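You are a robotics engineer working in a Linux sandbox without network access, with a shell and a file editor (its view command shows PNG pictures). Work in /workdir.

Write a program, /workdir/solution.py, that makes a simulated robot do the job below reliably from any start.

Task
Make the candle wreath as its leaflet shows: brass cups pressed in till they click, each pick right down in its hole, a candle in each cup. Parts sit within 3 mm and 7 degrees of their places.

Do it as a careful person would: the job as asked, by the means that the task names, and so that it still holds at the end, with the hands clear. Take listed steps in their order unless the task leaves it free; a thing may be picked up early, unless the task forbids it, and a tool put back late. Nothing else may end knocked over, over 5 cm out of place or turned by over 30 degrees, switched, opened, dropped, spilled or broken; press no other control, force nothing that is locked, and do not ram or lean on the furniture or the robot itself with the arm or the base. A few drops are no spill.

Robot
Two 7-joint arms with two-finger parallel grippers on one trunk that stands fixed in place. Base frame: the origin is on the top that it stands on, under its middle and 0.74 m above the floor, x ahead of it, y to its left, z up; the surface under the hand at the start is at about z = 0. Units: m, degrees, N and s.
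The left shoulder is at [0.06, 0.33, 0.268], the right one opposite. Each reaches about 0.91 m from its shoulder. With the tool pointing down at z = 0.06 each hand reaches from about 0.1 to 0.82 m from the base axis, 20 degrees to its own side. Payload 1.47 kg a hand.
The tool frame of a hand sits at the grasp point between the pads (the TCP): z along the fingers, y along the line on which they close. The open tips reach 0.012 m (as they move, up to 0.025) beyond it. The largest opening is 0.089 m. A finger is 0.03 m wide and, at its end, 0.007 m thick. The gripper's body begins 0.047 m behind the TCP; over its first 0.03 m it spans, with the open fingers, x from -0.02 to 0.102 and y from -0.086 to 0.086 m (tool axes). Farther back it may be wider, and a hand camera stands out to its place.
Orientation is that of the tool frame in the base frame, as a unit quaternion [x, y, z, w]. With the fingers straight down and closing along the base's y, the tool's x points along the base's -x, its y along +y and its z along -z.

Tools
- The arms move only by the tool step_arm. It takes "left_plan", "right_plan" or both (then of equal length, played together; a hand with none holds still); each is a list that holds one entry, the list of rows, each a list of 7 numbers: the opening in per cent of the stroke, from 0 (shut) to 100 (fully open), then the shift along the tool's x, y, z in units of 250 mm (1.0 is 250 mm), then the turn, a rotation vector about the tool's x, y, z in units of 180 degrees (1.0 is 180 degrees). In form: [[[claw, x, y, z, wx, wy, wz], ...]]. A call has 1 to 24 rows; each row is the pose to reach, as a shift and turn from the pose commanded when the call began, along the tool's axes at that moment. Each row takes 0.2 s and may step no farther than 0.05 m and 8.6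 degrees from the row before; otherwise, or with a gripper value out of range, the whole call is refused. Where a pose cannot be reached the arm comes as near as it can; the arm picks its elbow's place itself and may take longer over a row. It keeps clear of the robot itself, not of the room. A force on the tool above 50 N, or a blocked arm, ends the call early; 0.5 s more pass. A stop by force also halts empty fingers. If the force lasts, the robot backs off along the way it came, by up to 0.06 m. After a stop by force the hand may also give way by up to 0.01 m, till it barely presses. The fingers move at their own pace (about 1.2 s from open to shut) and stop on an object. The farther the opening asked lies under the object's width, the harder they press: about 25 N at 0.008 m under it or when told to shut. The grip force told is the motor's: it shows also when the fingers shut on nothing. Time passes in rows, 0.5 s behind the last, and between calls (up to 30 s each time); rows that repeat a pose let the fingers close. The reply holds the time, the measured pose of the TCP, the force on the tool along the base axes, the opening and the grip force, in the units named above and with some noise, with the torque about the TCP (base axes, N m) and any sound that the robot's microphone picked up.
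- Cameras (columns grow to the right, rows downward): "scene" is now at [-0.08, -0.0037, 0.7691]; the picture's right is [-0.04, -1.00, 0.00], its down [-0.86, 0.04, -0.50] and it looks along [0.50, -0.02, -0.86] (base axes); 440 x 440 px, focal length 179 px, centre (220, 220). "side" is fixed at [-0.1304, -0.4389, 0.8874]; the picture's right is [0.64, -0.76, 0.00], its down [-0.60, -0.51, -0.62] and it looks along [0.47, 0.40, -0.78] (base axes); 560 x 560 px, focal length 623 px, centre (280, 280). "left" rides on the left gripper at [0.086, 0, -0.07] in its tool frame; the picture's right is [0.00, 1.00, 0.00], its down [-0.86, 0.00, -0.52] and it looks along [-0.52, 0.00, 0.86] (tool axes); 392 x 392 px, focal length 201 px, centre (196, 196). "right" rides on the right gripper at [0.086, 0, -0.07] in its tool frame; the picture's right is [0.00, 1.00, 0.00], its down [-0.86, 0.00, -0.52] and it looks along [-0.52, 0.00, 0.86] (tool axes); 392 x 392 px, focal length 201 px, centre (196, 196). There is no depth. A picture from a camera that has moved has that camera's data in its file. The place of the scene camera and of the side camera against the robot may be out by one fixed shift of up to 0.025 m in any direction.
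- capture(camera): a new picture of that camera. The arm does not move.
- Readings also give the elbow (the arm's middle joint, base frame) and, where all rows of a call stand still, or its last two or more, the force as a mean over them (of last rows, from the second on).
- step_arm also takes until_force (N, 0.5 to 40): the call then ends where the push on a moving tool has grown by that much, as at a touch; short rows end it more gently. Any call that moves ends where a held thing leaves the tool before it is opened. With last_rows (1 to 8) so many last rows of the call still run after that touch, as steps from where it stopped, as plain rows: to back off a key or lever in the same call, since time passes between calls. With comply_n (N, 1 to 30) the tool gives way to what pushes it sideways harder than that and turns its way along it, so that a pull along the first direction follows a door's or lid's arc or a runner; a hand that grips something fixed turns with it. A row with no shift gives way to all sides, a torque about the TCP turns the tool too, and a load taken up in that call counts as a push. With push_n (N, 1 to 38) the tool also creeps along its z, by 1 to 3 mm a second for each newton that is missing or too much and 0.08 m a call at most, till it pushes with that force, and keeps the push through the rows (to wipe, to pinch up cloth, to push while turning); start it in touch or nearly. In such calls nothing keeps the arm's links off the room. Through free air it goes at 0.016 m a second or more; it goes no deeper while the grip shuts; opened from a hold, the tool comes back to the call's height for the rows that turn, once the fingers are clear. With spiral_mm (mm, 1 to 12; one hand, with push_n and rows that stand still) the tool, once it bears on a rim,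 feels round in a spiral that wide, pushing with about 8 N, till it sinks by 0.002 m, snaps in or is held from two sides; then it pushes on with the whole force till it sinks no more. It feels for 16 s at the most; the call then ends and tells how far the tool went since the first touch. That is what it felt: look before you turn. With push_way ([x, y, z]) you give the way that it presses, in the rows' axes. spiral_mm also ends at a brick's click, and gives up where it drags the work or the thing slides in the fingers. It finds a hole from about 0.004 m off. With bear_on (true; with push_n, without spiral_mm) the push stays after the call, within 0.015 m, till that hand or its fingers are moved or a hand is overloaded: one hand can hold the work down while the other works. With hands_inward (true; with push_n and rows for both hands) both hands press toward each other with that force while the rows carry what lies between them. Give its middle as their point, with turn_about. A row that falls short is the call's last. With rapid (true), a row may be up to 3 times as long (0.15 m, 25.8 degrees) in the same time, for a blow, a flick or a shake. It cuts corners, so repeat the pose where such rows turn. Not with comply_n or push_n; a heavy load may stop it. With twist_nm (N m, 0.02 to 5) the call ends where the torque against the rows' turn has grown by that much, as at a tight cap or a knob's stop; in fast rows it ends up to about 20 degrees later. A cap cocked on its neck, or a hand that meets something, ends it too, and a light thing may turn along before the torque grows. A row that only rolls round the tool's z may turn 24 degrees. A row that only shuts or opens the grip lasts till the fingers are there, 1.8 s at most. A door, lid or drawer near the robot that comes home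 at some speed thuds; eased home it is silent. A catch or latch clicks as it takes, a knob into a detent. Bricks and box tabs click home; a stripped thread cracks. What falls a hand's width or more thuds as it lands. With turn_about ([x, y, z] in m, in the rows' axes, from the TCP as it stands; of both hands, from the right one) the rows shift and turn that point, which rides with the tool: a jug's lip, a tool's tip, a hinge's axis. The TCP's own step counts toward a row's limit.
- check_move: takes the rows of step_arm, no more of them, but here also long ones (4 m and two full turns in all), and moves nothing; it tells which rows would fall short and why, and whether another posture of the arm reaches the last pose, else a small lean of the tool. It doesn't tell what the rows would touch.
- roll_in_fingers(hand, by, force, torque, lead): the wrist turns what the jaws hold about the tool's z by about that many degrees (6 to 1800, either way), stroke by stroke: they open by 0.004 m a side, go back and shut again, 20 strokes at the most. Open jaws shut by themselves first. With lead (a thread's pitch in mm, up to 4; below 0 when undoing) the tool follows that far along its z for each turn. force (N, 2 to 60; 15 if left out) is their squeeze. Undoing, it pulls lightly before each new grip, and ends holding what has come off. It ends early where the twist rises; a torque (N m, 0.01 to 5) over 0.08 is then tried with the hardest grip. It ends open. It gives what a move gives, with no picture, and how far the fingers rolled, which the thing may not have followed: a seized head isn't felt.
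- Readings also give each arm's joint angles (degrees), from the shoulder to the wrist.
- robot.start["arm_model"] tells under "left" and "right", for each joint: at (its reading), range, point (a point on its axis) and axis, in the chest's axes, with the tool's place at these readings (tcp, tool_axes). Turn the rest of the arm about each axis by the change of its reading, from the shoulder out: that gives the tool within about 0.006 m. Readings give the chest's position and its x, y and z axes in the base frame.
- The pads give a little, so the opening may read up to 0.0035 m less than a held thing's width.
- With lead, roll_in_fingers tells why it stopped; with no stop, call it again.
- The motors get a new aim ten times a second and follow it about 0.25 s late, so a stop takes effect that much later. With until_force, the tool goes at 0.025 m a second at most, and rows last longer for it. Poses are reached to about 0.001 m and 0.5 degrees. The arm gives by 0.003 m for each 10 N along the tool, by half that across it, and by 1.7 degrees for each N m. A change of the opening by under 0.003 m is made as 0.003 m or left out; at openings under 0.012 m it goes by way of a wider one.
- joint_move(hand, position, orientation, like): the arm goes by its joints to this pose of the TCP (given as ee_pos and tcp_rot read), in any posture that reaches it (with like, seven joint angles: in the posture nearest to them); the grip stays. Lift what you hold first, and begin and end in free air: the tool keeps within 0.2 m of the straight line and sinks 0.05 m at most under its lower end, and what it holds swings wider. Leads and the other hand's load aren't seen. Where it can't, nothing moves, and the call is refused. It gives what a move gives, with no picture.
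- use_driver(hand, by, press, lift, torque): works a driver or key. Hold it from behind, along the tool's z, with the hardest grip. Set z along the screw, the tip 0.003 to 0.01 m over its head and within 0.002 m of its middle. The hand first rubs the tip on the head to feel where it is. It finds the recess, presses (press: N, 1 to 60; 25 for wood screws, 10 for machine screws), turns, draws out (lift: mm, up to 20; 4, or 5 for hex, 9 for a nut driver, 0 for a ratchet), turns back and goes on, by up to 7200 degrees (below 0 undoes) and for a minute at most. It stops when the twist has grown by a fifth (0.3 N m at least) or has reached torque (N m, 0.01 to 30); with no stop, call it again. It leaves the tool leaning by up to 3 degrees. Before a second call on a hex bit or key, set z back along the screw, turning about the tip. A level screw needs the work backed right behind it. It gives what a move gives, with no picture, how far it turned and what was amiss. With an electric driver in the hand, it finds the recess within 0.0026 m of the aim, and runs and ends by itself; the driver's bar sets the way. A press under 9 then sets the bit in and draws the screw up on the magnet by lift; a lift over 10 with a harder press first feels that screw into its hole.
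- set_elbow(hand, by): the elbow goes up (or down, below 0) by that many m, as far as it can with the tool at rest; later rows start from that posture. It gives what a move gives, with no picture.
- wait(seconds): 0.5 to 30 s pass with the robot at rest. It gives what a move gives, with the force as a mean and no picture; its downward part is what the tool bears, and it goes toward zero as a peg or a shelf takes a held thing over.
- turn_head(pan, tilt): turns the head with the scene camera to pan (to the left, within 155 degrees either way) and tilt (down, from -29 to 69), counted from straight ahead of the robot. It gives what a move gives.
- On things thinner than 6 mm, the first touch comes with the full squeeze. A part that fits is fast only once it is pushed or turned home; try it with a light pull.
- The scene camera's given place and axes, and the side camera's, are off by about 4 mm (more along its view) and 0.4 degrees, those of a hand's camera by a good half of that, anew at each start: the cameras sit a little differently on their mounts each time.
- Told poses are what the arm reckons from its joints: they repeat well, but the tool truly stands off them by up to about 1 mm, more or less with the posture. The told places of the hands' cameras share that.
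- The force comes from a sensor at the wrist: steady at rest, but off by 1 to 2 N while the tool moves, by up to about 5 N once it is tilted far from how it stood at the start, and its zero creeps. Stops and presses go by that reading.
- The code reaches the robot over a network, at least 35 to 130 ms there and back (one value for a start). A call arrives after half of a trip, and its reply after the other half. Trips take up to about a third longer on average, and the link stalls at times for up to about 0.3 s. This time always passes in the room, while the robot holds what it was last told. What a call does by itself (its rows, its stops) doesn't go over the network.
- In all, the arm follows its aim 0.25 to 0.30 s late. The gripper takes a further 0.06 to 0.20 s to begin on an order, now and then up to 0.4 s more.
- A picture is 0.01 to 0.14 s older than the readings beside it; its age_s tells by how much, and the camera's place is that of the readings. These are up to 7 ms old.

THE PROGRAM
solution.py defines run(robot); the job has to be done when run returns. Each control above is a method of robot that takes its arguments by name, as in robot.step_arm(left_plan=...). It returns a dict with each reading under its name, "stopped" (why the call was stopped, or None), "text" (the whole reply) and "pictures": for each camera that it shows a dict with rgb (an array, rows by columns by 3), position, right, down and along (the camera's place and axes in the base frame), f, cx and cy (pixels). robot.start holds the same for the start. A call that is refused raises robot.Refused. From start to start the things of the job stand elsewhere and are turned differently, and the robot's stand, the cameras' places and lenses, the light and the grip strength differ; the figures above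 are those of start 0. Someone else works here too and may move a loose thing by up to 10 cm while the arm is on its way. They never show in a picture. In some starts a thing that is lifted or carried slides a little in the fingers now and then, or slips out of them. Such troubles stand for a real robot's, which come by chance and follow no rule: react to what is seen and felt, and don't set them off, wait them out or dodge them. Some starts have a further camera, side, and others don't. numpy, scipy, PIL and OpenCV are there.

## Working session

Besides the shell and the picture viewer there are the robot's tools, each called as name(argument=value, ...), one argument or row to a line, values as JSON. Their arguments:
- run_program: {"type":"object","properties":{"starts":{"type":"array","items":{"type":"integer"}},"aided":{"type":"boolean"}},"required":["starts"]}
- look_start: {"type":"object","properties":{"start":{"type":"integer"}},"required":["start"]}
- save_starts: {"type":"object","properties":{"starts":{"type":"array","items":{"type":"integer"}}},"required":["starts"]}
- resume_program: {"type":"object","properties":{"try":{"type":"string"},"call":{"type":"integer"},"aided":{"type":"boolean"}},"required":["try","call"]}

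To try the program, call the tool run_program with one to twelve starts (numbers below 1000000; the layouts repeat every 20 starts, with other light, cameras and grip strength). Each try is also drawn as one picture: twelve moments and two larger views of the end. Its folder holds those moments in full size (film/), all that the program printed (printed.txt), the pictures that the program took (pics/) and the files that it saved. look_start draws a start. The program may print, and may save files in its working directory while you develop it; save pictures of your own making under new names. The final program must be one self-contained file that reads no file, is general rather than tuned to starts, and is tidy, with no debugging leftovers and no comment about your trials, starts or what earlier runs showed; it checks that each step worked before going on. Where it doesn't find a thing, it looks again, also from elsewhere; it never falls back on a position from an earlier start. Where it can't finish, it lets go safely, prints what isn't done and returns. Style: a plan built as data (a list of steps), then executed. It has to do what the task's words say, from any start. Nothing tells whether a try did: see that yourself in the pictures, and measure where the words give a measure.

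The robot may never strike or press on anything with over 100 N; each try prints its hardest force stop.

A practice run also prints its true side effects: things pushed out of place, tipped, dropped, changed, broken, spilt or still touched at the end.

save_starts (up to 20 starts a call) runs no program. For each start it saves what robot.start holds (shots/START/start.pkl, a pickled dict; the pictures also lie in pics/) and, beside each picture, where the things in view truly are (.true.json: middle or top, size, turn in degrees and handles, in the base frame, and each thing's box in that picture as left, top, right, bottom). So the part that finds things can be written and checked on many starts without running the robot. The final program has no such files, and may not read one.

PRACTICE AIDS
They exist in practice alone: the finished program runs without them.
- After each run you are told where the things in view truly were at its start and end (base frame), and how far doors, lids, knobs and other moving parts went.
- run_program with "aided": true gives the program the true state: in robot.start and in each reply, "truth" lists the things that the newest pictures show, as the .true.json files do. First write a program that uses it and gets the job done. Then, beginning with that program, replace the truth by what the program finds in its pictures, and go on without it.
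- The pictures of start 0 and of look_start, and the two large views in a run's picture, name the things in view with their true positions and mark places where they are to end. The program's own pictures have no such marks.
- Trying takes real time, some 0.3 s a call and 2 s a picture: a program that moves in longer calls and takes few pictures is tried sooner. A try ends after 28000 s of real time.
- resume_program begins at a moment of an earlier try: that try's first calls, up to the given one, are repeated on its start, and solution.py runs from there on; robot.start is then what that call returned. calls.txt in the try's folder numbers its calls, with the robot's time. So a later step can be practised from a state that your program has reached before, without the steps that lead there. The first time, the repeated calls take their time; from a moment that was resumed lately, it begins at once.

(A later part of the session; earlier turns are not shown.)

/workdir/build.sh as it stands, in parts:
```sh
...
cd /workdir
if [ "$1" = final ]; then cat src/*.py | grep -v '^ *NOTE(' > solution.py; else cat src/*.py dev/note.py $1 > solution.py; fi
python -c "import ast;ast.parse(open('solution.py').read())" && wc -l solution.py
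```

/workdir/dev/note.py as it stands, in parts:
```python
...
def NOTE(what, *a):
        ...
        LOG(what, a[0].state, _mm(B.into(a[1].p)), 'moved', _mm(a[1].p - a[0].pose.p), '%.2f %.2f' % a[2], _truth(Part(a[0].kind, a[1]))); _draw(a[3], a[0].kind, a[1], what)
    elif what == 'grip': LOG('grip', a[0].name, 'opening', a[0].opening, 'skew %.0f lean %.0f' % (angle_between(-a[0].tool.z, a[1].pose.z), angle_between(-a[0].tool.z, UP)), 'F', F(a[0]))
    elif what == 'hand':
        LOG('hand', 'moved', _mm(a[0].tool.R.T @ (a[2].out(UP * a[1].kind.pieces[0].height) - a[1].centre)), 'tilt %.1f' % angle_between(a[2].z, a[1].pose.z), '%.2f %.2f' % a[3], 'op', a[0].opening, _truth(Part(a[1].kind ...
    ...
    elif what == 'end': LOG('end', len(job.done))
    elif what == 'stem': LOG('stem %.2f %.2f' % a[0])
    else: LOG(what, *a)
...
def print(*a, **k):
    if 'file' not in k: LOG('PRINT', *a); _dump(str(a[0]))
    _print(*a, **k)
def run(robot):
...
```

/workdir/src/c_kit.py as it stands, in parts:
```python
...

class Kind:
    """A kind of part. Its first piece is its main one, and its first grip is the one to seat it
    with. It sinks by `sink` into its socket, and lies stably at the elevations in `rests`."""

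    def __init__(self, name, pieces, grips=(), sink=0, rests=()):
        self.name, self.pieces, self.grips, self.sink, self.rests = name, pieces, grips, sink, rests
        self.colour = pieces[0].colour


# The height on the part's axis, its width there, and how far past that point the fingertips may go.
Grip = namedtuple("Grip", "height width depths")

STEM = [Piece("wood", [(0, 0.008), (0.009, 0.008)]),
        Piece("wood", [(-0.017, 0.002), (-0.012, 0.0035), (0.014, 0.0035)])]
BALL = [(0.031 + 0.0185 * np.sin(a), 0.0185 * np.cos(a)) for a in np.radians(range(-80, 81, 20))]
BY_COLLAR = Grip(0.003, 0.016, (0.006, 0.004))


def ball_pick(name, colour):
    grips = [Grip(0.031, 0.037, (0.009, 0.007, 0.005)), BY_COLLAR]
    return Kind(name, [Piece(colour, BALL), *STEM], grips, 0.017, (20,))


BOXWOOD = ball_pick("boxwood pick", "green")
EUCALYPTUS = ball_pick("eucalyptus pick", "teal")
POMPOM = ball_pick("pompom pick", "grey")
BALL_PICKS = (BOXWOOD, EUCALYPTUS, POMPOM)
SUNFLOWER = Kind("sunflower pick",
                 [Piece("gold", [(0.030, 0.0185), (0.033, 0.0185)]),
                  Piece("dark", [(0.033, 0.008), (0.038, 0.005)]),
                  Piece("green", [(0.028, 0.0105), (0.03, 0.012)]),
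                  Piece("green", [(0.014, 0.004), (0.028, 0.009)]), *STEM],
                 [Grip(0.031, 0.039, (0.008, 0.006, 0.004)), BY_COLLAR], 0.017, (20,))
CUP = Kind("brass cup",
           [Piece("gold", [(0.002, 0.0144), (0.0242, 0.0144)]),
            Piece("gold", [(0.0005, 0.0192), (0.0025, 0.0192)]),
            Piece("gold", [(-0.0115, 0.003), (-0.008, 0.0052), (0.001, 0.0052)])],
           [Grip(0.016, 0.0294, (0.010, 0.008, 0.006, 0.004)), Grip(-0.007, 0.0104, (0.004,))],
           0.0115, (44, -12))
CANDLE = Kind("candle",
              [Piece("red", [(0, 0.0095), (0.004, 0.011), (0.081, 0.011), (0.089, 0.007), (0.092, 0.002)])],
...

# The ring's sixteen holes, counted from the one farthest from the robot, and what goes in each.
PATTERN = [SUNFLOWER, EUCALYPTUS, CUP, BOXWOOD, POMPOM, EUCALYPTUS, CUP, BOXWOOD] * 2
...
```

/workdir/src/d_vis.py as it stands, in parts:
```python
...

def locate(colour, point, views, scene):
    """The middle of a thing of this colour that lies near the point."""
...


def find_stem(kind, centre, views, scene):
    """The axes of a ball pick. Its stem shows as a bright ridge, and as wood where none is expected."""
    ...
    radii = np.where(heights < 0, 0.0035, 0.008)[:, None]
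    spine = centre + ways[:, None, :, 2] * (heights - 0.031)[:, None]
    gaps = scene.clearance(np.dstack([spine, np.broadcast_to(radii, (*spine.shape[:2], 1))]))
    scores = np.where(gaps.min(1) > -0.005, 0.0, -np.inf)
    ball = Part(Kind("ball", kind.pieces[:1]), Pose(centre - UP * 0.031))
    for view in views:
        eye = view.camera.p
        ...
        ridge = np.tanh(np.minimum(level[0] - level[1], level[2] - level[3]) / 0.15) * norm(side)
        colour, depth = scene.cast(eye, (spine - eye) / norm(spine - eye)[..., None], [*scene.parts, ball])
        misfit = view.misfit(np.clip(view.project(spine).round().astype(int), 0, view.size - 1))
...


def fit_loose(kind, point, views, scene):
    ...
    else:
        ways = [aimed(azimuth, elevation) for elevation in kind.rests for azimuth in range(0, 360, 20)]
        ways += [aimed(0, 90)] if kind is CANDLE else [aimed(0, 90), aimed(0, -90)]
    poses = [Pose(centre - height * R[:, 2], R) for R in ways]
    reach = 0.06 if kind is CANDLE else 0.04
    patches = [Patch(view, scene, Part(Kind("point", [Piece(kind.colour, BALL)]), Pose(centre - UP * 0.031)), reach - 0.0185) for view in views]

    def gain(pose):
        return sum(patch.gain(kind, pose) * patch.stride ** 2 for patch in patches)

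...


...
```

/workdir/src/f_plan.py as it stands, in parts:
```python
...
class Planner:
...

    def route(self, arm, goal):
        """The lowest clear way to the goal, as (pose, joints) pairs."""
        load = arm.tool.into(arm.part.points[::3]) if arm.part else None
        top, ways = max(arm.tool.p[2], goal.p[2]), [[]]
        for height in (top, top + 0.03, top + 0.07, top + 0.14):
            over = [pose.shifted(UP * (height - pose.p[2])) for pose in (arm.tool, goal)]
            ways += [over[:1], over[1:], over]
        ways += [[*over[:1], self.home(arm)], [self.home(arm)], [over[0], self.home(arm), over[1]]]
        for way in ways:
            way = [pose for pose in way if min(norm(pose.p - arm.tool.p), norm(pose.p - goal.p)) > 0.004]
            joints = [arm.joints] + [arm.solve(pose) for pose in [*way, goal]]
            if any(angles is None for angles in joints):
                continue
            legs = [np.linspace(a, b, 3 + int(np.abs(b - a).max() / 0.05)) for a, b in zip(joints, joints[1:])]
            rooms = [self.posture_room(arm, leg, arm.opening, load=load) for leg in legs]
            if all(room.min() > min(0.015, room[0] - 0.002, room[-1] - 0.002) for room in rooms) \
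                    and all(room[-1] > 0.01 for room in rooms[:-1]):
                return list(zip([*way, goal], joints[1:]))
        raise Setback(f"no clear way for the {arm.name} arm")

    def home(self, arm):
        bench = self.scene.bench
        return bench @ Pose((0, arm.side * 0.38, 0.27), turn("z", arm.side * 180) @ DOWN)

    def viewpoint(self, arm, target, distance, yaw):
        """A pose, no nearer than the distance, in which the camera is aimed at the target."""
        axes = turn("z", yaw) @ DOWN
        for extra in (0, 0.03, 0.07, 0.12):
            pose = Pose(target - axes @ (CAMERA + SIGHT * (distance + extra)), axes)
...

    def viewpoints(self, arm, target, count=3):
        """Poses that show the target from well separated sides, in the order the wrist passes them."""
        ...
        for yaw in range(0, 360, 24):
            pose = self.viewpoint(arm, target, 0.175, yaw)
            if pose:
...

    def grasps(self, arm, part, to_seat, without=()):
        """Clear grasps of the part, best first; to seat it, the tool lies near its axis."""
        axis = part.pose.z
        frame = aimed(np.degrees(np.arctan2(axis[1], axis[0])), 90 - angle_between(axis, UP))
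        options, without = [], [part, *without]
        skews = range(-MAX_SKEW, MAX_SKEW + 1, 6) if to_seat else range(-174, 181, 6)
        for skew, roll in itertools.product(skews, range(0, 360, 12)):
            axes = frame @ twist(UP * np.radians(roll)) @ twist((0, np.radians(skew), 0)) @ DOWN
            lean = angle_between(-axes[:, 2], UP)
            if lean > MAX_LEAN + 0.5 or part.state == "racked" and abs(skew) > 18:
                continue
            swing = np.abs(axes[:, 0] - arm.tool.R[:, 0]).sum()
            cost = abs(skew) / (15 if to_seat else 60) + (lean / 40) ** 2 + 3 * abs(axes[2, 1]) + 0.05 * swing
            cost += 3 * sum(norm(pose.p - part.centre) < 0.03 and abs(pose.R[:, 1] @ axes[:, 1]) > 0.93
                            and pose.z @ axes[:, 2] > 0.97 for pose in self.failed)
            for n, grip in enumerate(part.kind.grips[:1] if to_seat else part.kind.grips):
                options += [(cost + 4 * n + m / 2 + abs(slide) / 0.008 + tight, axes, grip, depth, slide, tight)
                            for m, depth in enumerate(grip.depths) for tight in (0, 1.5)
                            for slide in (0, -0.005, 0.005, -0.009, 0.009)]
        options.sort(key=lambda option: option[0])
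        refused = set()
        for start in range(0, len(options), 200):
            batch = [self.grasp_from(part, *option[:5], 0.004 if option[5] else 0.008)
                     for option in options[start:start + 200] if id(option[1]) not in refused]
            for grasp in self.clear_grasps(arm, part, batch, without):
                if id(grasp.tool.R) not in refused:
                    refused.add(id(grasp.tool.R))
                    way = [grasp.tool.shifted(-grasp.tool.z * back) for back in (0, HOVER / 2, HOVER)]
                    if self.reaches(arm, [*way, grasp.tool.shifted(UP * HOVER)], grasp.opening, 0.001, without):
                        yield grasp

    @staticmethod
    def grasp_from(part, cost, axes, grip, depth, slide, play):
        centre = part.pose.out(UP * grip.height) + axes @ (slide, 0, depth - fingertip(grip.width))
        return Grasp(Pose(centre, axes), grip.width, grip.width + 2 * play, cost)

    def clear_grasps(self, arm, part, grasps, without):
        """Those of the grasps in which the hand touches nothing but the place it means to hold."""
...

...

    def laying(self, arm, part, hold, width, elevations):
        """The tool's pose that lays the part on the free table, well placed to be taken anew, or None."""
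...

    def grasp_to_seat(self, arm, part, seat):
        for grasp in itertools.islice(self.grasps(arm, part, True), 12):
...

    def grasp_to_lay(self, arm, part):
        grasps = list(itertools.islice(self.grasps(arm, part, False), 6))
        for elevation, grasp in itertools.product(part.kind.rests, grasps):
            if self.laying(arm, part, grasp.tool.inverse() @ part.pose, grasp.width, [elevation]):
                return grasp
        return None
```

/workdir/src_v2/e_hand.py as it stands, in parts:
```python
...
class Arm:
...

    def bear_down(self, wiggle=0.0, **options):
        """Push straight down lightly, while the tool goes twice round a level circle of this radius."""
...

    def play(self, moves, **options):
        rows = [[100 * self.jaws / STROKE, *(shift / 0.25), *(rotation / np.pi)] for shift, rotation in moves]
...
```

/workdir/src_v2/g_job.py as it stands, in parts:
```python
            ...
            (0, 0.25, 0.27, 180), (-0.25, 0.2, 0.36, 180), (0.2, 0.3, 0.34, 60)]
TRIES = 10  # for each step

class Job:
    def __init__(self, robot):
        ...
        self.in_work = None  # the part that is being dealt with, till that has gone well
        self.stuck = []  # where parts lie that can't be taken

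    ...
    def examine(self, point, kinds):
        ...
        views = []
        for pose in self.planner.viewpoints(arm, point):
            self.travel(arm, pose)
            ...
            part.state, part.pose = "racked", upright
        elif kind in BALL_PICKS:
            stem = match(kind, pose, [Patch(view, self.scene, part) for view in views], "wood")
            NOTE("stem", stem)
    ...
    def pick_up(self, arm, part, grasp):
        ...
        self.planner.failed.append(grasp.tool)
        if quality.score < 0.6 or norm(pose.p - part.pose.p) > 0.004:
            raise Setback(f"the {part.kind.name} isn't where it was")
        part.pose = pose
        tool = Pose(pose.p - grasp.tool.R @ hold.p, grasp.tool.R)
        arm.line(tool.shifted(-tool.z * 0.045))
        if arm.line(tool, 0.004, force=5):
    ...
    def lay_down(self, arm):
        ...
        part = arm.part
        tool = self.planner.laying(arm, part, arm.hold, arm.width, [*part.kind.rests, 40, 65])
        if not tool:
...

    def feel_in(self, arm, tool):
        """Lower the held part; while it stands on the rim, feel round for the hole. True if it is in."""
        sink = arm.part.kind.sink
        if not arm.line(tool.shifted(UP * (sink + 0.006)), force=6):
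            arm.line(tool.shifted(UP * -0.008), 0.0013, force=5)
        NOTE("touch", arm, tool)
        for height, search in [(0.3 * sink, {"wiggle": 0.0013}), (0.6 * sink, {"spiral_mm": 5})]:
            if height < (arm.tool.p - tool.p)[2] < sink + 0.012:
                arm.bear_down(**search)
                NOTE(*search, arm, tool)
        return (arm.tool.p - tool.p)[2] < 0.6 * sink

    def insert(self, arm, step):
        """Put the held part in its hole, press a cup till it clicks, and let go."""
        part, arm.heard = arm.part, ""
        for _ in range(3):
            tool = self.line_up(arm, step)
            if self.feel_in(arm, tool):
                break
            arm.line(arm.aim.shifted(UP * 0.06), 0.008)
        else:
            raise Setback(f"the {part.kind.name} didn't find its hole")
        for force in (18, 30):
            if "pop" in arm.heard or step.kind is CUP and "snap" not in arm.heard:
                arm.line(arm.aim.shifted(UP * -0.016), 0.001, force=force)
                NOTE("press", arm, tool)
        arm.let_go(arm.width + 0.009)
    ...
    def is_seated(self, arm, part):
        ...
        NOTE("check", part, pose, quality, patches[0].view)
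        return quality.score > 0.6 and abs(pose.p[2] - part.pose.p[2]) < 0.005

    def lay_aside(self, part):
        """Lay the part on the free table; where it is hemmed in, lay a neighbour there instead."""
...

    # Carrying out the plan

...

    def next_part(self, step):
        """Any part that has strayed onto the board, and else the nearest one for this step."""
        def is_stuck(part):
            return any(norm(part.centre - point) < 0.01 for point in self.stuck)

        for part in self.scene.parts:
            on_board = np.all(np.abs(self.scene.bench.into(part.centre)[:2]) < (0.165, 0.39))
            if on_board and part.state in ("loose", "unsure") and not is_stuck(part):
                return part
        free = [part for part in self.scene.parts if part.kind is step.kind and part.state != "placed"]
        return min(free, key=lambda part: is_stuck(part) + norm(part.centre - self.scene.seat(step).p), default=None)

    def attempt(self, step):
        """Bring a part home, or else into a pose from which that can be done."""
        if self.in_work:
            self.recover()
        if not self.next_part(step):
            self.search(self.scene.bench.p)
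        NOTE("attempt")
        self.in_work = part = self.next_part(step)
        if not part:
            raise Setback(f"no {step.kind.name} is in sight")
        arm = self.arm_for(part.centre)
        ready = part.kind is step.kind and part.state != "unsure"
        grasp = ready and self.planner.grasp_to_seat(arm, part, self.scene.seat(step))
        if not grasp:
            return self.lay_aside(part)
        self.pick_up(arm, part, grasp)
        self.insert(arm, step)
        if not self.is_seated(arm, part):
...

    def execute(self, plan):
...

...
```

```bash
cd /workdir; python - <<'EOF'
def edit(p,*pairs):
    s=open(p).read()
    for a,b in pairs:
        if isinstance(a,tuple):
            i=s.index(a[0]); j=s.index(a[1],i) if a[1] else len(s); s=s[:i]+b+s[j:]
        else:
            assert s.count(a)==1,(p,a,s.count(a)); s=s.replace(a,b)
    open(p,'w').write(s)
edit('src/d_vis.py',(('def locate(','def find_stem'),'''def ball_at(centre, colour):
    return Part(Kind("ball", [Piece(colour, BALL)]), Pose(centre - UP * BALL_HEIGHT))


def locate(colour, point, views, scene):
    """The middle of a thing of this colour that lies near the point."""
    patches = [Patch(view, scene, ball_at(point, colour), 0.055) for view in views]
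    span = np.arange(-0.036, 0.037, 0.004)
    shifts = np.array(list(itertools.product(span, span, span))).reshape(len(span), -1, 3)
    votes = -5 * norm(shifts)
    for patch in patches:
        size = 0.01 * patch.view.focal / norm(point - patch.view.camera.p) / patch.stride
        odds = cv2.GaussianBlur(np.maximum(patch.odds(colour), 0), (0, 0), size)
        pixels = (patch.view.project(point + shifts) - patch.pixels[0, 0]) / patch.stride
        votes += np.sqrt(cv2.remap(odds, pixels.astype(np.float32), None, cv2.INTER_LINEAR))
    ball = ball_at(point + shifts.reshape(-1, 3)[votes.argmax()], colour)
    return fit(ball.kind, ball.pose, patches, (0.01,) * 3, blurs=(3,)).out(UP * BALL_HEIGHT)


'''),
('(heights - 0.031)[:, None]','(heights - BALL_HEIGHT)[:, None]'),
('''    ball = Part(Kind("ball", kind.pieces[:1]), Pose(centre - UP * 0.031))
''','''    parts = [*scene.parts, ball_at(centre, kind.colour)]
'''),
('[*scene.parts, ball])','parts)'),
('''        ways = [aimed(azimuth, elevation) for elevation in kind.rests for azimuth in range(0, 360, 20)]
        ways += [aimed(0, 90)] if kind is CANDLE else [aimed(0, 90), aimed(0, -90)]
''','''        ways = [aimed(azimuth, elevation) for elevation in (*kind.rests, *kind.perches)
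                for azimuth in range(0, 360, 20 if abs(elevation) < 90 else 360)]
'''),
(('    reach = 0.06 if kind is CANDLE','\n    def gain(pose)'),'''    patches = [Patch(view, scene, ball_at(centre, kind.colour), 0.045 if kind is CANDLE else 0.025)
               for view in views]
'''))
edit('src/c_kit.py',
(('class Kind:','# The ring\'s sixteen'),'''class Kind:
    """A kind of part. Its first piece is its main one, and its first grip is the one to seat it
    with. It sinks by `sink` into its socket. It can be laid down at the elevations in `rests`, the
    handiest first, and may also be found at those in `perches`."""

    def __init__(self, name, pieces, grips=(), sink=0, rests=(), perches=()):
        self.name, self.pieces, self.colour = name, pieces, pieces[0].colour
        self.grips, self.sink, self.rests, self.perches = grips, sink, rests, perches


# The height on the part's axis, its width there, and how far past that point the fingertips may go.
Grip = namedtuple("Grip", "height width depths")
FIRM = 0.004  # the least depth of a grip that a part is seated with

STEM = [Piece("wood", [(0, 0.008), (0.009, 0.008)]),
        Piece("wood", [(-0.017, 0.002), (-0.012, 0.0035), (0.014, 0.0035)])]
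BALL_HEIGHT = 0.031
BALL = [(BALL_HEIGHT + 0.0185 * np.sin(a), 0.0185 * np.cos(a)) for a in np.radians(range(-80, 81, 20))]
BY_COLLAR = Grip(0.003, 0.016, (0.006, 0.004, 0.001))


def ball_pick(name, colour):
    by_ball = Grip(BALL_HEIGHT, 0.037, (0.009, 0.007, 0.005, 0.002, -0.001, -0.004))
    return Kind(name, [Piece(colour, BALL), *STEM], [by_ball, BY_COLLAR], 0.017, (20,))


BOXWOOD = ball_pick("boxwood pick", "green")
EUCALYPTUS = ball_pick("eucalyptus pick", "teal")
POMPOM = ball_pick("pompom pick", "grey")
BALL_PICKS = (BOXWOOD, EUCALYPTUS, POMPOM)
SUNFLOWER = Kind("sunflower pick",
                 [Piece("gold", [(0.030, 0.0185), (0.033, 0.0185)]),
                  Piece("dark", [(0.033, 0.008), (0.038, 0.005)]),
                  Piece("green", [(0.028, 0.0105), (0.030, 0.012)]),
                  Piece("green", [(0.014, 0.004), (0.028, 0.009)]), *STEM],
                 [Grip(0.031, 0.039, (0.008, 0.006, 0.004, 0.001, -0.003, -0.006)), BY_COLLAR],
                 0.017, (20,), (90, 55, -20, -90))
CUP = Kind("brass cup",
           [Piece("gold", [(0.002, 0.0144), (0.0242, 0.0144)]),
            Piece("gold", [(0.0005, 0.0192), (0.0025, 0.0192)]),
            Piece("gold", [(-0.0115, 0.003), (-0.008, 0.0052), (0.001, 0.0052)])],
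           [Grip(0.016, 0.0294, (0.010, 0.008, 0.006, 0.004, 0.001, -0.002)), Grip(-0.007, 0.0104, (0.004,))],
           0.0115, (44, -12), (90, -90))
CANDLE = Kind("candle",
              [Piece("red", [(0, 0.0095), (0.004, 0.011), (0.081, 0.011), (0.089, 0.007), (0.092, 0.002)])],
              [Grip(height, 0.022, (0.012, 0.009, 0.006, 0.002, -0.001)) for height in (0.068, 0.045, 0.018)],
              0.018, (90, 0), (40,))

'''))
edit('src/e_hand.py',(('    def bear_down(','    def play('),'''    def wiggle(self):
        """Push straight down lightly, while the tool goes twice round a small level circle."""
        circle = [0.0013 * np.array([np.cos(angle), np.sin(angle), 0]) for angle in np.linspace(0, 4 * np.pi, 15)]
        moves = [(shift @ self.aim.R, np.zeros(3)) for shift in [*circle, 0 * UP, 0 * UP]]
        reply = self.play(moves, push_n=7, push_way=(-UP @ self.aim.R).tolist())
        try:
            self.read(reply)
        finally:
            self.aim = self.tool

'''))
edit('src/f_plan.py',
(('    def route(','    def home('),'''    def route(self, arm, goal):
        """The lowest clear way to the goal, or else the least tight one, as (pose, joints) pairs."""
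        load = arm.tool.into(arm.part.points[::3]) if arm.part else None
        top, home, ways = max(arm.tool.p[2], goal.p[2]), self.home(arm), [[]]
        for height in (top, top + 0.03, top + 0.07, top + 0.14):
            over = [pose.shifted(UP * (height - pose.p[2])) for pose in (arm.tool, goal)]
            ways += [over[:1], over[1:], over]
        back = arm.tool.shifted(-arm.tool.z * 0.04)
        ways += [[over[0], home], [home], [over[0], home, over[1]], [back], [back, home], [home, over[1]]]
        least, best = -0.005, None
        for way in ways:
            way = [pose for pose in way if min(norm(pose.p - arm.tool.p), norm(pose.p - goal.p)) > 0.004]
            joints = [arm.joints] + [arm.solve(pose) for pose in [*way, goal]]
            if any(angles is None for angles in joints):
                continue
            legs = [np.linspace(a, b, 3 + int(np.abs(b - a).max() / 0.05)) for a, b in zip(joints, joints[1:])]
            rooms = [self.posture_room(arm, leg, arm.opening, load=load) for leg in legs]
            stops, tightest = list(zip([*way, goal], joints[1:])), np.concatenate(rooms)[1:].min()
            if all(room.min() > min(0.015, room[0] - 0.002, room[-1] - 0.002) for room in rooms) \\
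                    and all(room[-1] > 0.01 for room in rooms[:-1]):
                return stops
            if tightest > least:
                least, best = tightest, stops
        if not best:
            raise Setback(f"no clear way for the {arm.name} arm")
        return best

'''),
('def viewpoints(self, arm, target, count=3):','def viewpoints(self, arm, target, distance, count=3):'),
('self.viewpoint(arm, target, 0.175, yaw)','self.viewpoint(arm, target, distance, yaw)'),
(('    def grasps(','    def clear_grasps'),'''    def grasps(self, arm, part, to_seat, without=()):
        """Clear grasps of the part, best first: to seat it, or to lay it down in its handiest way."""
        kind, axis, without = part.kind, part.pose.z, [part, *without]
        manners = [(4 * n + 250 * (grip.depths[0] - depth) + 600 * max(FIRM - depth, 0) + abs(slide) / 0.008 + tight,
                    grip, depth, slide, 0.004 if tight else 0.008)
                   for n, grip in enumerate(kind.grips) for depth in grip.depths for tight in (0, 1.5)
                   for slide in (0, -0.005, 0.005, -0.009, 0.009) if not to_seat or n == 0 and depth >= FIRM]
        frame, options = aimed(np.degrees(np.arctan2(axis[1], axis[0])), 90 - angle_between(axis, UP)), []
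        skews = range(-MAX_SKEW, MAX_SKEW + 1, 6) if to_seat else range(-174, 181, 6)
        for skew, roll in itertools.product(skews, range(0, 360, 12)):
            axes = frame @ twist(UP * np.radians(roll)) @ twist((0, np.radians(skew), 0)) @ DOWN
            lean = angle_between(-axes[:, 2], UP)
            if lean < MAX_LEAN + 0.5:
                cost = abs(skew) / 15 if to_seat else ((abs(skew) + kind.rests[0] - 90) / 40) ** 2
                cost += (lean / 40) ** 2 + 3 * abs(axes[2, 1]) + 0.05 * np.abs(axes[:, 0] - arm.tool.R[:, 0]).sum()
                cost += 3 * sum(norm(pose.p - part.centre) < 0.04 and abs(pose.R[:, 1] @ axes[:, 1]) > 0.93
                                and pose.z @ axes[:, 2] > 0.97 for pose in self.failed)
                options += [(cost + extra, axes, *manner) for extra, *manner in manners]
        options.sort(key=lambda option: option[0])
        judged = set()
        for start in range(0, len(options), 200):
            batch = [self.grasp_from(part, *option) for option in options[start:start + 200]
                     if id(option[1]) not in judged]
            for grasp in self.clear_grasps(arm, part, batch, without):
                if id(grasp.tool.R) not in judged:
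                    judged.add(id(grasp.tool.R))
                    way = [grasp.tool.shifted(-grasp.tool.z * back) for back in (0, HOVER / 2, HOVER)]
                    if self.reaches(arm, [*way, grasp.tool.shifted(UP * HOVER)], grasp.opening, 0.001, without):
                        yield grasp

    @staticmethod
    def grasp_from(part, cost, axes, grip, depth, slide, play):
        centre = part.pose.out(UP * grip.height) + axes @ (slide, 0, depth - fingertip(grip.width))
        return Grasp(Pose(centre, axes), grip.width, grip.width + 2 * play, cost)

'''),
(('    def laying(','    def grasp_to_seat'),'''    def laying(self, arm, part, hold, width):
        """The tool's pose that lays the part on the free table, well placed to be taken anew, or None."""
        others = [other.centre for other in self.scene.parts if other is not part]
        elevations = [*part.kind.rests, 40, 0, 65, -25, -50, -75]
        for elevation, (x, y) in itertools.product(elevations, SPOTS):
            spot, options = self.scene.bench.out((x, arm.side * y, 0)), []
            if any(norm((centre - spot)[:2]) < 0.062 for centre in others):
                continue
            for azimuth in range(0, 360, 30 if elevation < 90 else 360):
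                lying = Part(part.kind, Pose(spot, aimed(azimuth, elevation)))
                lying.pose.p += (spot - lying.centre) * (1, 1, 0) - UP * lying.points[:, 2].min()
                tool = self.putting(arm, part, hold, lying.pose, width)
                again = tool and next(self.grasps(arm, lying, elevation >= 0, [part]), None)
                if again:
                    options.append((again.cost + (angle_between(-tool.z, UP) / 50) ** 2, tool))
            if options:
                return min(options, key=lambda option: option[0])[1]
        return None

'''),
(('    def grasp_to_lay(',None),'''    def grasp_to_lay(self, arm, part):
        for grasp in itertools.islice(self.grasps(arm, part, False), 6):
            if self.laying(arm, part, grasp.tool.inverse() @ part.pose, grasp.width):
                return grasp
        return None


'''))
edit('src/g_job.py',
('TRIES = 10  # for each step','''# Where a part is set down, one after the other, to feel for its hole.
PECKS = [turn("z", angle) @ (radius, 0, 0) for radius, count in [(0, 1), (0.004, 6), (0.008, 12)]
         for angle in np.arange(count) * 360 / count]
TRIES = 12  # for each step'''),
("self.stuck = []  # where parts lie that can't be taken","self.troubles = []  # where the parts lay that setbacks came with"),
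('self.planner.viewpoints(arm, point):','self.planner.viewpoints(arm, point, 0.25 if CANDLE in kinds else 0.175):'),
('''        elif kind in BALL_PICKS:
            stem''','''        elif kind is CANDLE:
            part.state = "loose" if quality.score > 0.9 else "unsure"
        elif kind is not CUP:
            stem'''),
('''        if quality.score < 0.6 or norm(pose.p - part.pose.p) > 0.004:
            raise Setback(f"the {part.kind.name} isn't where it was")
        part.pose = pose
        tool = Pose(pose.p - grasp.tool.R @ hold.p, grasp.tool.R)
''','''        if quality.score < 0.5 and quality.seen > 0.3 or norm(pose.p - part.pose.p) > 0.004:
            raise Setback(f"the {part.kind.name} isn't where it was")
        if quality.score > 0.6:
            part.pose = pose
        tool = Pose(part.pose.p - grasp.tool.R @ hold.p, grasp.tool.R)
'''),
("self.planner.laying(arm, part, arm.hold, arm.width, [*part.kind.rests, 40, 65])","self.planner.laying(arm, part, arm.hold, arm.width)"),
(('    def feel_in(','        for force in (18, 30)'),'''    def feel_in(self, arm, tool):
        """Lower the held part. Where it meets the rim, wiggle it, and then try beside. True once it is in."""
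        sink = arm.part.kind.sink
        height = sink + 0.003
        for peck in PECKS:
            if not arm.line(tool.shifted(peck + UP * (max(height, sink) + 0.004)), force=6):
                arm.line(tool.shifted(peck - UP * 0.008), 0.0013, force=5)
            NOTE("touch", arm, tool)
            if (arm.tool.p - tool.p)[2] > sink + 0.015:
                return False
            if (arm.tool.p - tool.p)[2] > 0.3 * sink:
                arm.wiggle()
                NOTE("wiggle", arm, tool)
            height = (arm.tool.p - tool.p)[2]
            if height < 0.65 * sink:
                return True
            arm.line(arm.aim.shifted(UP * (max(sink - height, 0) + 0.004)))
        return False

    def insert(self, arm, step):
        """Put the held part in its hole, press a cup till it clicks, and let go."""
        part, arm.heard = arm.part, ""
        tool = self.line_up(arm, step)
        if not self.feel_in(arm, tool):
            raise Setback(f"the {part.kind.name} didn't find its hole")
'''),
("        return quality.score > 0.6 and abs(pose.p[2] - part.pose.p[2]) < 0.005","        return quality.score > 0.6 and (part.kind is CANDLE or abs(pose.p[2] - part.pose.p[2]) < 0.005)"),
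(('    def lay_aside(','    # Carrying out'),'''    def blockers(self, part):
        """The neighbours that hem the part in, the nearest first."""
        gaps = {other: other.distance(part.centre) for other in self.scene.parts
                if other is not part and (other.kind is not CUP or other.state != "placed")}
        near = sorted((other for other in gaps if gaps[other] < 0.08), key=gaps.get)
        if near and next(self.planner.grasps(self.arm_for(part.centre), part, False, near), None):
            yield from near

    def lay_aside(self, part):
        """Lay the part on the free table; where it is hemmed in, lay a neighbour there instead."""
        for other in itertools.chain([part], self.blockers(part)):
            arm = self.arm_for(other.centre)
            grasp = self.planner.grasp_to_lay(arm, other)
            if grasp:
                self.done = {step: seated for step, seated in self.done.items() if seated is not other}
                self.in_work = other
                self.pick_up(arm, other, grasp)
                laid = self.lay_down(arm)
                self.in_work = other if not laid else None if other is part else part
                return
        raise Setback(f"there is no way to take the {part.kind.name}")

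'''),
(('    def next_part(','def run('),'''    def next_part(self, step):
        """Any part that has strayed onto the board, and else the handiest one for this step."""
        def setbacks(part):
            return sum(norm(part.centre - point) < 0.02 for point in self.troubles)

        for part in self.scene.parts:
            on_board = np.all(np.abs(self.scene.bench.into(part.centre)[:2]) < (0.165, 0.39))
            if on_board and part.state in ("loose", "unsure") and setbacks(part) < 3:
                return part
        free = [part for part in self.scene.parts if part.kind is step.kind and part.state != "placed"]
        return min(free, key=lambda part: setbacks(part) // 2 + norm(part.centre - self.scene.seat(step).p),
                   default=None)

    def attempt(self, step):
        """Bring a part home, or else into a pose from which that can be done."""
        if self.in_work:
            self.recover()
        if not self.next_part(step):
            self.search(self.scene.bench.p)
        NOTE("attempt")
        self.in_work = part = self.next_part(step)
        if not part:
            raise Setback(f"no {step.kind.name} is in sight")
        self.troubles.append(part.centre)
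        arm = self.arm_for(part.centre)
        ready = part.kind is step.kind and part.state != "unsure"
        grasp = ready and self.planner.grasp_to_seat(arm, part, self.scene.seat(step))
        if grasp:
            self.pick_up(arm, part, grasp)
            self.insert(arm, step)
            if not self.is_seated(arm, part):
                raise Setback(f"the {part.kind.name} doesn't sit right")
            part.state, self.done[step], self.in_work = "placed", part, None
        else:
            self.lay_aside(part)
        self.troubles.pop()

    def execute(self, plan):
        """Work at the first open step of the plan, till none is left that can be done."""
        tries = Counter()
        while steps := [step for step in plan if step not in self.done and tries[step] < TRIES
                        and (step.kind is not CANDLE or Step(CUP, step.hole) in self.done)]:
            tries[steps[0]] += 1
            NOTE("step", steps[0])
            self.guarded(self.attempt, steps[0])

    def inspect(self):
        """Look the wreath over, and open each step again whose part isn't in its place."""
        arm = self.arm_for(self.scene.bench.out((0, 0.1, 0)))
        arm.set_jaws(STROKE)
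        views = [view for x, y, distance, yaw in RING_VIEWS if (view := self.look_at(arm, x, y, distance + 0.04, yaw))]
        for step, part in list(self.done.items()):
            NOTE("inspect", step, part, views)
            if step.kind is not CUP and not self.shows(part, views):
                self.scene.parts.remove(self.done.pop(step))

    def set_down(self, arm):
        """Lower whatever the arm still holds till it touches, and let it go there."""
        if arm.part:
            arm.line(arm.aim.shifted(-UP * arm.part.points[:, 2].min()), force=3)
            arm.let_go(arm.width + 0.012)
            arm.line(arm.aim.shifted(-arm.tool.z * HOVER), force=10)

    def stand_clear(self):
        """Leave both hands empty and out of the way, as far as that can be done."""
        self.guarded(self.clear_hands)
        for action, arm in itertools.product((self.set_down, self.park), self.arms):
            self.guarded(action, arm)

    def guarded(self, action, *arguments):
        """Do the action; if it meets with a setback, say so. True if it went well."""
        try:
            action(*arguments)
        except (Setback, self.robot.Refused) as trouble:
            print(f"Setback: {trouble}.")
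            return False
        return True


'''),
(('def run(',None),'''def run(robot):
    job = Job(robot)
    NOTE("start", job)
    if any(job.guarded(job.survey) for _ in range(3)):
        job.execute(PLAN)
        if len(job.done) == len(PLAN) and job.guarded(job.inspect):
            job.execute(PLAN)
        job.stand_clear()
    for step in PLAN:
        if step not in job.done:
            print(f"Not done: the {step.kind.name} at hole {step.hole}.")
    NOTE("end")
'''))
edit('dev/note.py',("    elif what == 'stem':","""    elif what == 'inspect':
        M = [match(a[1].kind, a[1].pose, [Patch(v, job.scene, a[1])]) for v in a[2]]; LOG('inspect', a[0].kind.name, a[0].hole, ' '.join('%.2f/%.2f' % m for m in M))
    elif what == 'stem':"""),
("'F', F(a[0]))\n    elif what == 'hand'","'depth %.1f' % ((fingertip(a[0].opening) - a[0].tool.into(a[1].pose.out(UP * min(a[1].kind.grips, key=lambda g: abs(g.width - a[0].opening) * 10 + abs(a[0].tool.into(a[1].pose.out(UP * g.height))[0])).height))[2]) * 1e3), 'F', F(a[0]))\n    elif what == 'hand'"))
EOF
./build.sh; export OMP_NUM_THREADS=1 OPENBLAS_NUM_THREADS=1; (python dev/t32.py 0 2 > v/o0.txt 2>&1 & python dev/t32.py 1 2 > v/o1.txt 2>&1; wait); sort -n v/o0.txt v/o1.txt | sed 's/np.float64//g' | grep -v -E "^(15|37|38|52|70) " | awk '{print}' | cut -c1-150 | grep -v -E "boxwood|pompom|eucal"
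```

```text
1502 solution.py
2 sunflower pick [  63. -170.   15.] (23, (24.5)) old (23, (24.3)) q 0.77 0.96 (old 0.76) [-1.  -0.7  1.4] 71 4.8s
19 sunflower pick [129. 130.  15.] (11, (24.6)) old (11, (24.3)) q 0.87 0.94 (old 0.87) [-2.8 -0.2  1.7] 71 3.4s
33 sunflower pick [  -6. -160.   47.] (-132, (-89.6)) old (133, (-89.3)) q 0.73 0.95 (old 0.59) [-1.3 -0.4  1.4] 180 4.8s
55 sunflower pick [  73. -148.   15.] (-171, (25.1)) old (-171, (25.1)) q 0.78 0.97 (old 0.77) [ 3.3 -1.   1. ] 71 3.8s
67 sunflower pick [ 83. 128.  21.] (-136, (57.4)) old (-154, (15.0)) q 0.88 0.94 (old 0.21) [1.6 2.9 1.4] 39 3.2s
78 sunflower pick [  70. -167.   14.] (28, (25.4)) old (28, (25.4)) q 0.73 0.99 (old 0.72) [-0.3 -0.5  2. ] 71 4.8s
90 sunflower pick [ 73. 164.  20.] (68, (52.4)) old (68, (52.4)) q 0.87 0.95 (old 0.87) [-1.2 -2.6  0.8] 45 4.0s
92 sunflower pick [-95. -28.  39.] (122, (20.8)) old (122, (20.8)) q 0.68 0.64 (old 0.66) [ 2.  -0.5  0.9] 72 6.6s
129 sunflower pick [-44. -26.  13.] (2, (27.2)) old (2, (26.8)) q 0.71 0.96 (old 0.71) [-1.5 -0.8  2.6] 71 3.8s
134 candle [ 54. -95.  52.] (-92, (-14.7)) old (-92, (-14.6)) q 0.85 0.99 (old 0.85) [1.5 4.  2.1] 74 1.4s
147 sunflower pick [112. 111.  13.] (-53, (27.6)) old (-53, (27.5)) q 0.80 0.97 (old 0.80) [-1.4  3.4  2.7] 71 3.8s
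151 candle [162.  74.  58.] (135, (-7.6)) old (177, (-54.6)) q 0.57 0.98 (old 0.42) [  0.1 -20.9 -31.5] 90 1.4s
```

```bash
cd /workdir; python - <<'EOF'
s=open('src/g_job.py').read()
s=s.replace('''        except (Setback, self.robot.Refused) as trouble:
            print(f"Setback: {trouble}.")''','''        except Exception as trouble:
            NOTE("trouble", trouble)
            print(f"Setback: {trouble}.")''').replace('"""Do the action; if it meets with a setback, say so. True if it went well."""','"""Do the action; if it goes wrong in any way, say so. True if it went well."""')
open('src/g_job.py','w').write(s)
s=open('dev/note.py').read()
s=s.replace("    elif what == 'stem':","""    elif what == 'trouble':
        if not isinstance(a[0], Setback):
            import traceback; LOG('EXCEPTION', traceback.format_exc())
    elif what == 'stem':""")
s=s.replace("    _print(*a, **k)","    if 'file' in k or not _S.get('quiet'): _print(*a, **k)")
open('dev/note.py','w').write(s)
EOF
sed -i 's/^    if g: $/    if g:/; s/^        if not l: print.*/        print(label(i,job,part),desc(l,part) or "NO LAY","cost %.1f"%g.cost,"%.1fs"%t) if not l or g.cost>5 or l.cost>g.cost else None/' dev/t34.py
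export OMP_NUM_THREADS=1 OPENBLAS_NUM_THREADS=1; time (python dev/t34.py 0 2 > v/o0.txt 2>&1 & python dev/t34.py 1 2 > v/o1.txt 2>&1; wait); sort -n v/o0.txt v/o1.txt
```

```text
31 boxwoo [-72 262  45] az78 el-48 skew 102 lean 38 roll -8 w 16 play 8 cost 7.2 1.7s
33 sunflo [  -6 -160   15] az-132 el-89 skew 126 lean 54 roll -0 w 16 play 8 cost 7.9 1.8s
36 pompom [  2 113  49] az38 el13 NO GRASP 4.7s without parts: skew 72 lean 4 roll 0 w 37 play 8
40 candle [-17  26  19] az-84 el0 skew 78 lean 13 roll 0 w 22 play 8 cost 6.6 0.4s
48 brass  [   5 -234   48] az-32 el45 skew 36 lean 18 roll -17 w 29 play 4 cost 7.3 3.2s
51 eucaly [-189  -93   17] az-81 el-45 skew 114 lean 36 roll 25 w 16 play 8 cost 9.0 1.5s
55 sunflo [  45 -153   29] az-171 el25 skew 66 lean 1 roll 0 w 39 play 4 cost 11.0 2.6s
66 boxwoo [ 28 -60  28] az15 el26 skew 66 lean 22 roll 21 w 37 play 4 cost 5.9 1.1s
68 sunflo [ 67 -21  27] az11 el22 skew 96 lean 31 roll 11 w 39 play 4 cost 6.7 2.6s
74 candle [150 140  19] az55 el0 skew 90 lean 0 roll 0 w 22 play 8 cost 11.8 1.2s
110 candle [ 75 247  39] az106 el0 skew 78 lean 12 roll 0 w 22 play 8 cost 10.6 1.1s
113 candle [ 60 369  38] az153 el0 skew 78 lean 17 roll 12 w 22 play 8 cost 6.1 0.4s
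128 eucaly [ -54 -158   28] az15 el1 skew 84 lean 24 roll 24 w 16 play 8 cost 9.9 2.4s
130 pompom [ 16 160  24] az103 el-88 skew 162 lean 16 roll 0 w 37 play 8 cost 6.1 0.8s
131 candle [149 135  19] az52 el0 skew 84 lean 6 roll 0 w 22 play 8 cost 11.2 1.0s
132 candle [144 135  19] az52 el0 skew 84 lean 6 roll 0 w 22 play 8 cost 10.1 0.8s
141 brass  [  6 156  29] az-36 el44 skew 24 lean 38 roll 38 w 29 play 4 cost 6.2 1.3s
144 boxwoo [-76 154  27] az-138 el-16 skew 84 lean 22 roll 0 w 37 play 4 cost 5.6 0.7s
145 boxwoo [-127   93   28] az-83 el15 skew 66 lean 9 roll 0 w 16 play 8 cost 5.3 1.0s
147 sunflo [129  89  28] az-53 el27 skew 60 lean 11 roll 11 w 39 play 4 cost 9.8 3.4s
real	1m48.296s
user	3m9.860s
sys	0m5.782s
```

```bash
cd /workdir; cat > dev/ex8.py <<'EOF'
# harness: let parts fall at random places of their way; force shallow grasps; spoil the hold
_S['keep']=True; _S['drops']={}; _S['quiet']=True
_travel=Job.travel
def _rng(self): return _S.setdefault('rng',np.random.default_rng(int(self.robot.start['left_ee_pos'][0]*1e4+self.robot.start['right_ee_pos'][1]*1e6)%2**31+SEED))
def _drop(self,arm,goal):
    rng=_rng(self); part=arm.part; key=_S.get('step')
    if part and key not in _S['drops'] and norm((goal.p-arm.tool.p)[:2])>0.06:
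        _S['drops'][key]=rng.random()<PDROP[part.kind.name.split()[0]]
        if _S['drops'][key]:
            route=self.planner.route(arm,goal); qs=[arm.joints]+[q for _,q in route]
            n=int(np.argmax([norm(b-a) for a,b in zip(qs,qs[1:])]))
            for pose,q in route[:n]: arm.jump(pose,q)
            f=np.clip(rng.uniform(-0.1,1.05),0,1); q=qs[n]+f*(qs[n+1]-qs[n]); arm.jump(arm.chain(q)[0],q)
            LOG('DROP',part.kind.name,'f %.2f'%f,_mm(self.scene.bench.into(part.centre)))
            arm.part=None; part.state='fallen'; arm.set_jaws(arm.width+0.008); arm.set_jaws(0)
            raise Setback('dropped on purpose')
    _travel(self,arm,goal)
Job.travel=_drop
_g2l=Planner.grasp_to_lay
def _shallow(self,arm,part):
    rng=_rng(_S['job']); k=part.kind; old=k.grips
    if rng.random()<PSHALLOW:
        k.grips=[Grip(g.height,g.width,g.depths[-1-int(rng.random()<0.3):][:1]) for g in old[:1]]
        g=next(self.grasps(arm,part,False),None); k.grips=old
        if g and self.laying(arm,part,g.tool.inverse()@part.pose,g.width): LOG('SHALLOW'); return g
    return _g2l(self,arm,part)
Planner.grasp_to_lay=_shallow
_line_up=Job.line_up
def _spoil(self,arm,step):
    rng=_rng(self); tool=_line_up(self,arm,step)
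    if rng.random()<PSPOIL:
        d=turn('z',rng.uniform(0,360))@(rng.uniform(0.003,0.007),0,0); LOG('SPOIL',_mm(d)); tool=tool.shifted(d)
    return tool
Job.line_up=_spoil
SEED=1; PSHALLOW=0.3; PSPOIL=0.08; PDROP=dict(brass=0.4,boxwood=0.3,eucalyptus=0.3,sunflower=0.6,pompom=0.5,candle=0.5); TRIES=8
EOF
./build.sh dev/ex8.py
```

```text
1541 solution.py
```

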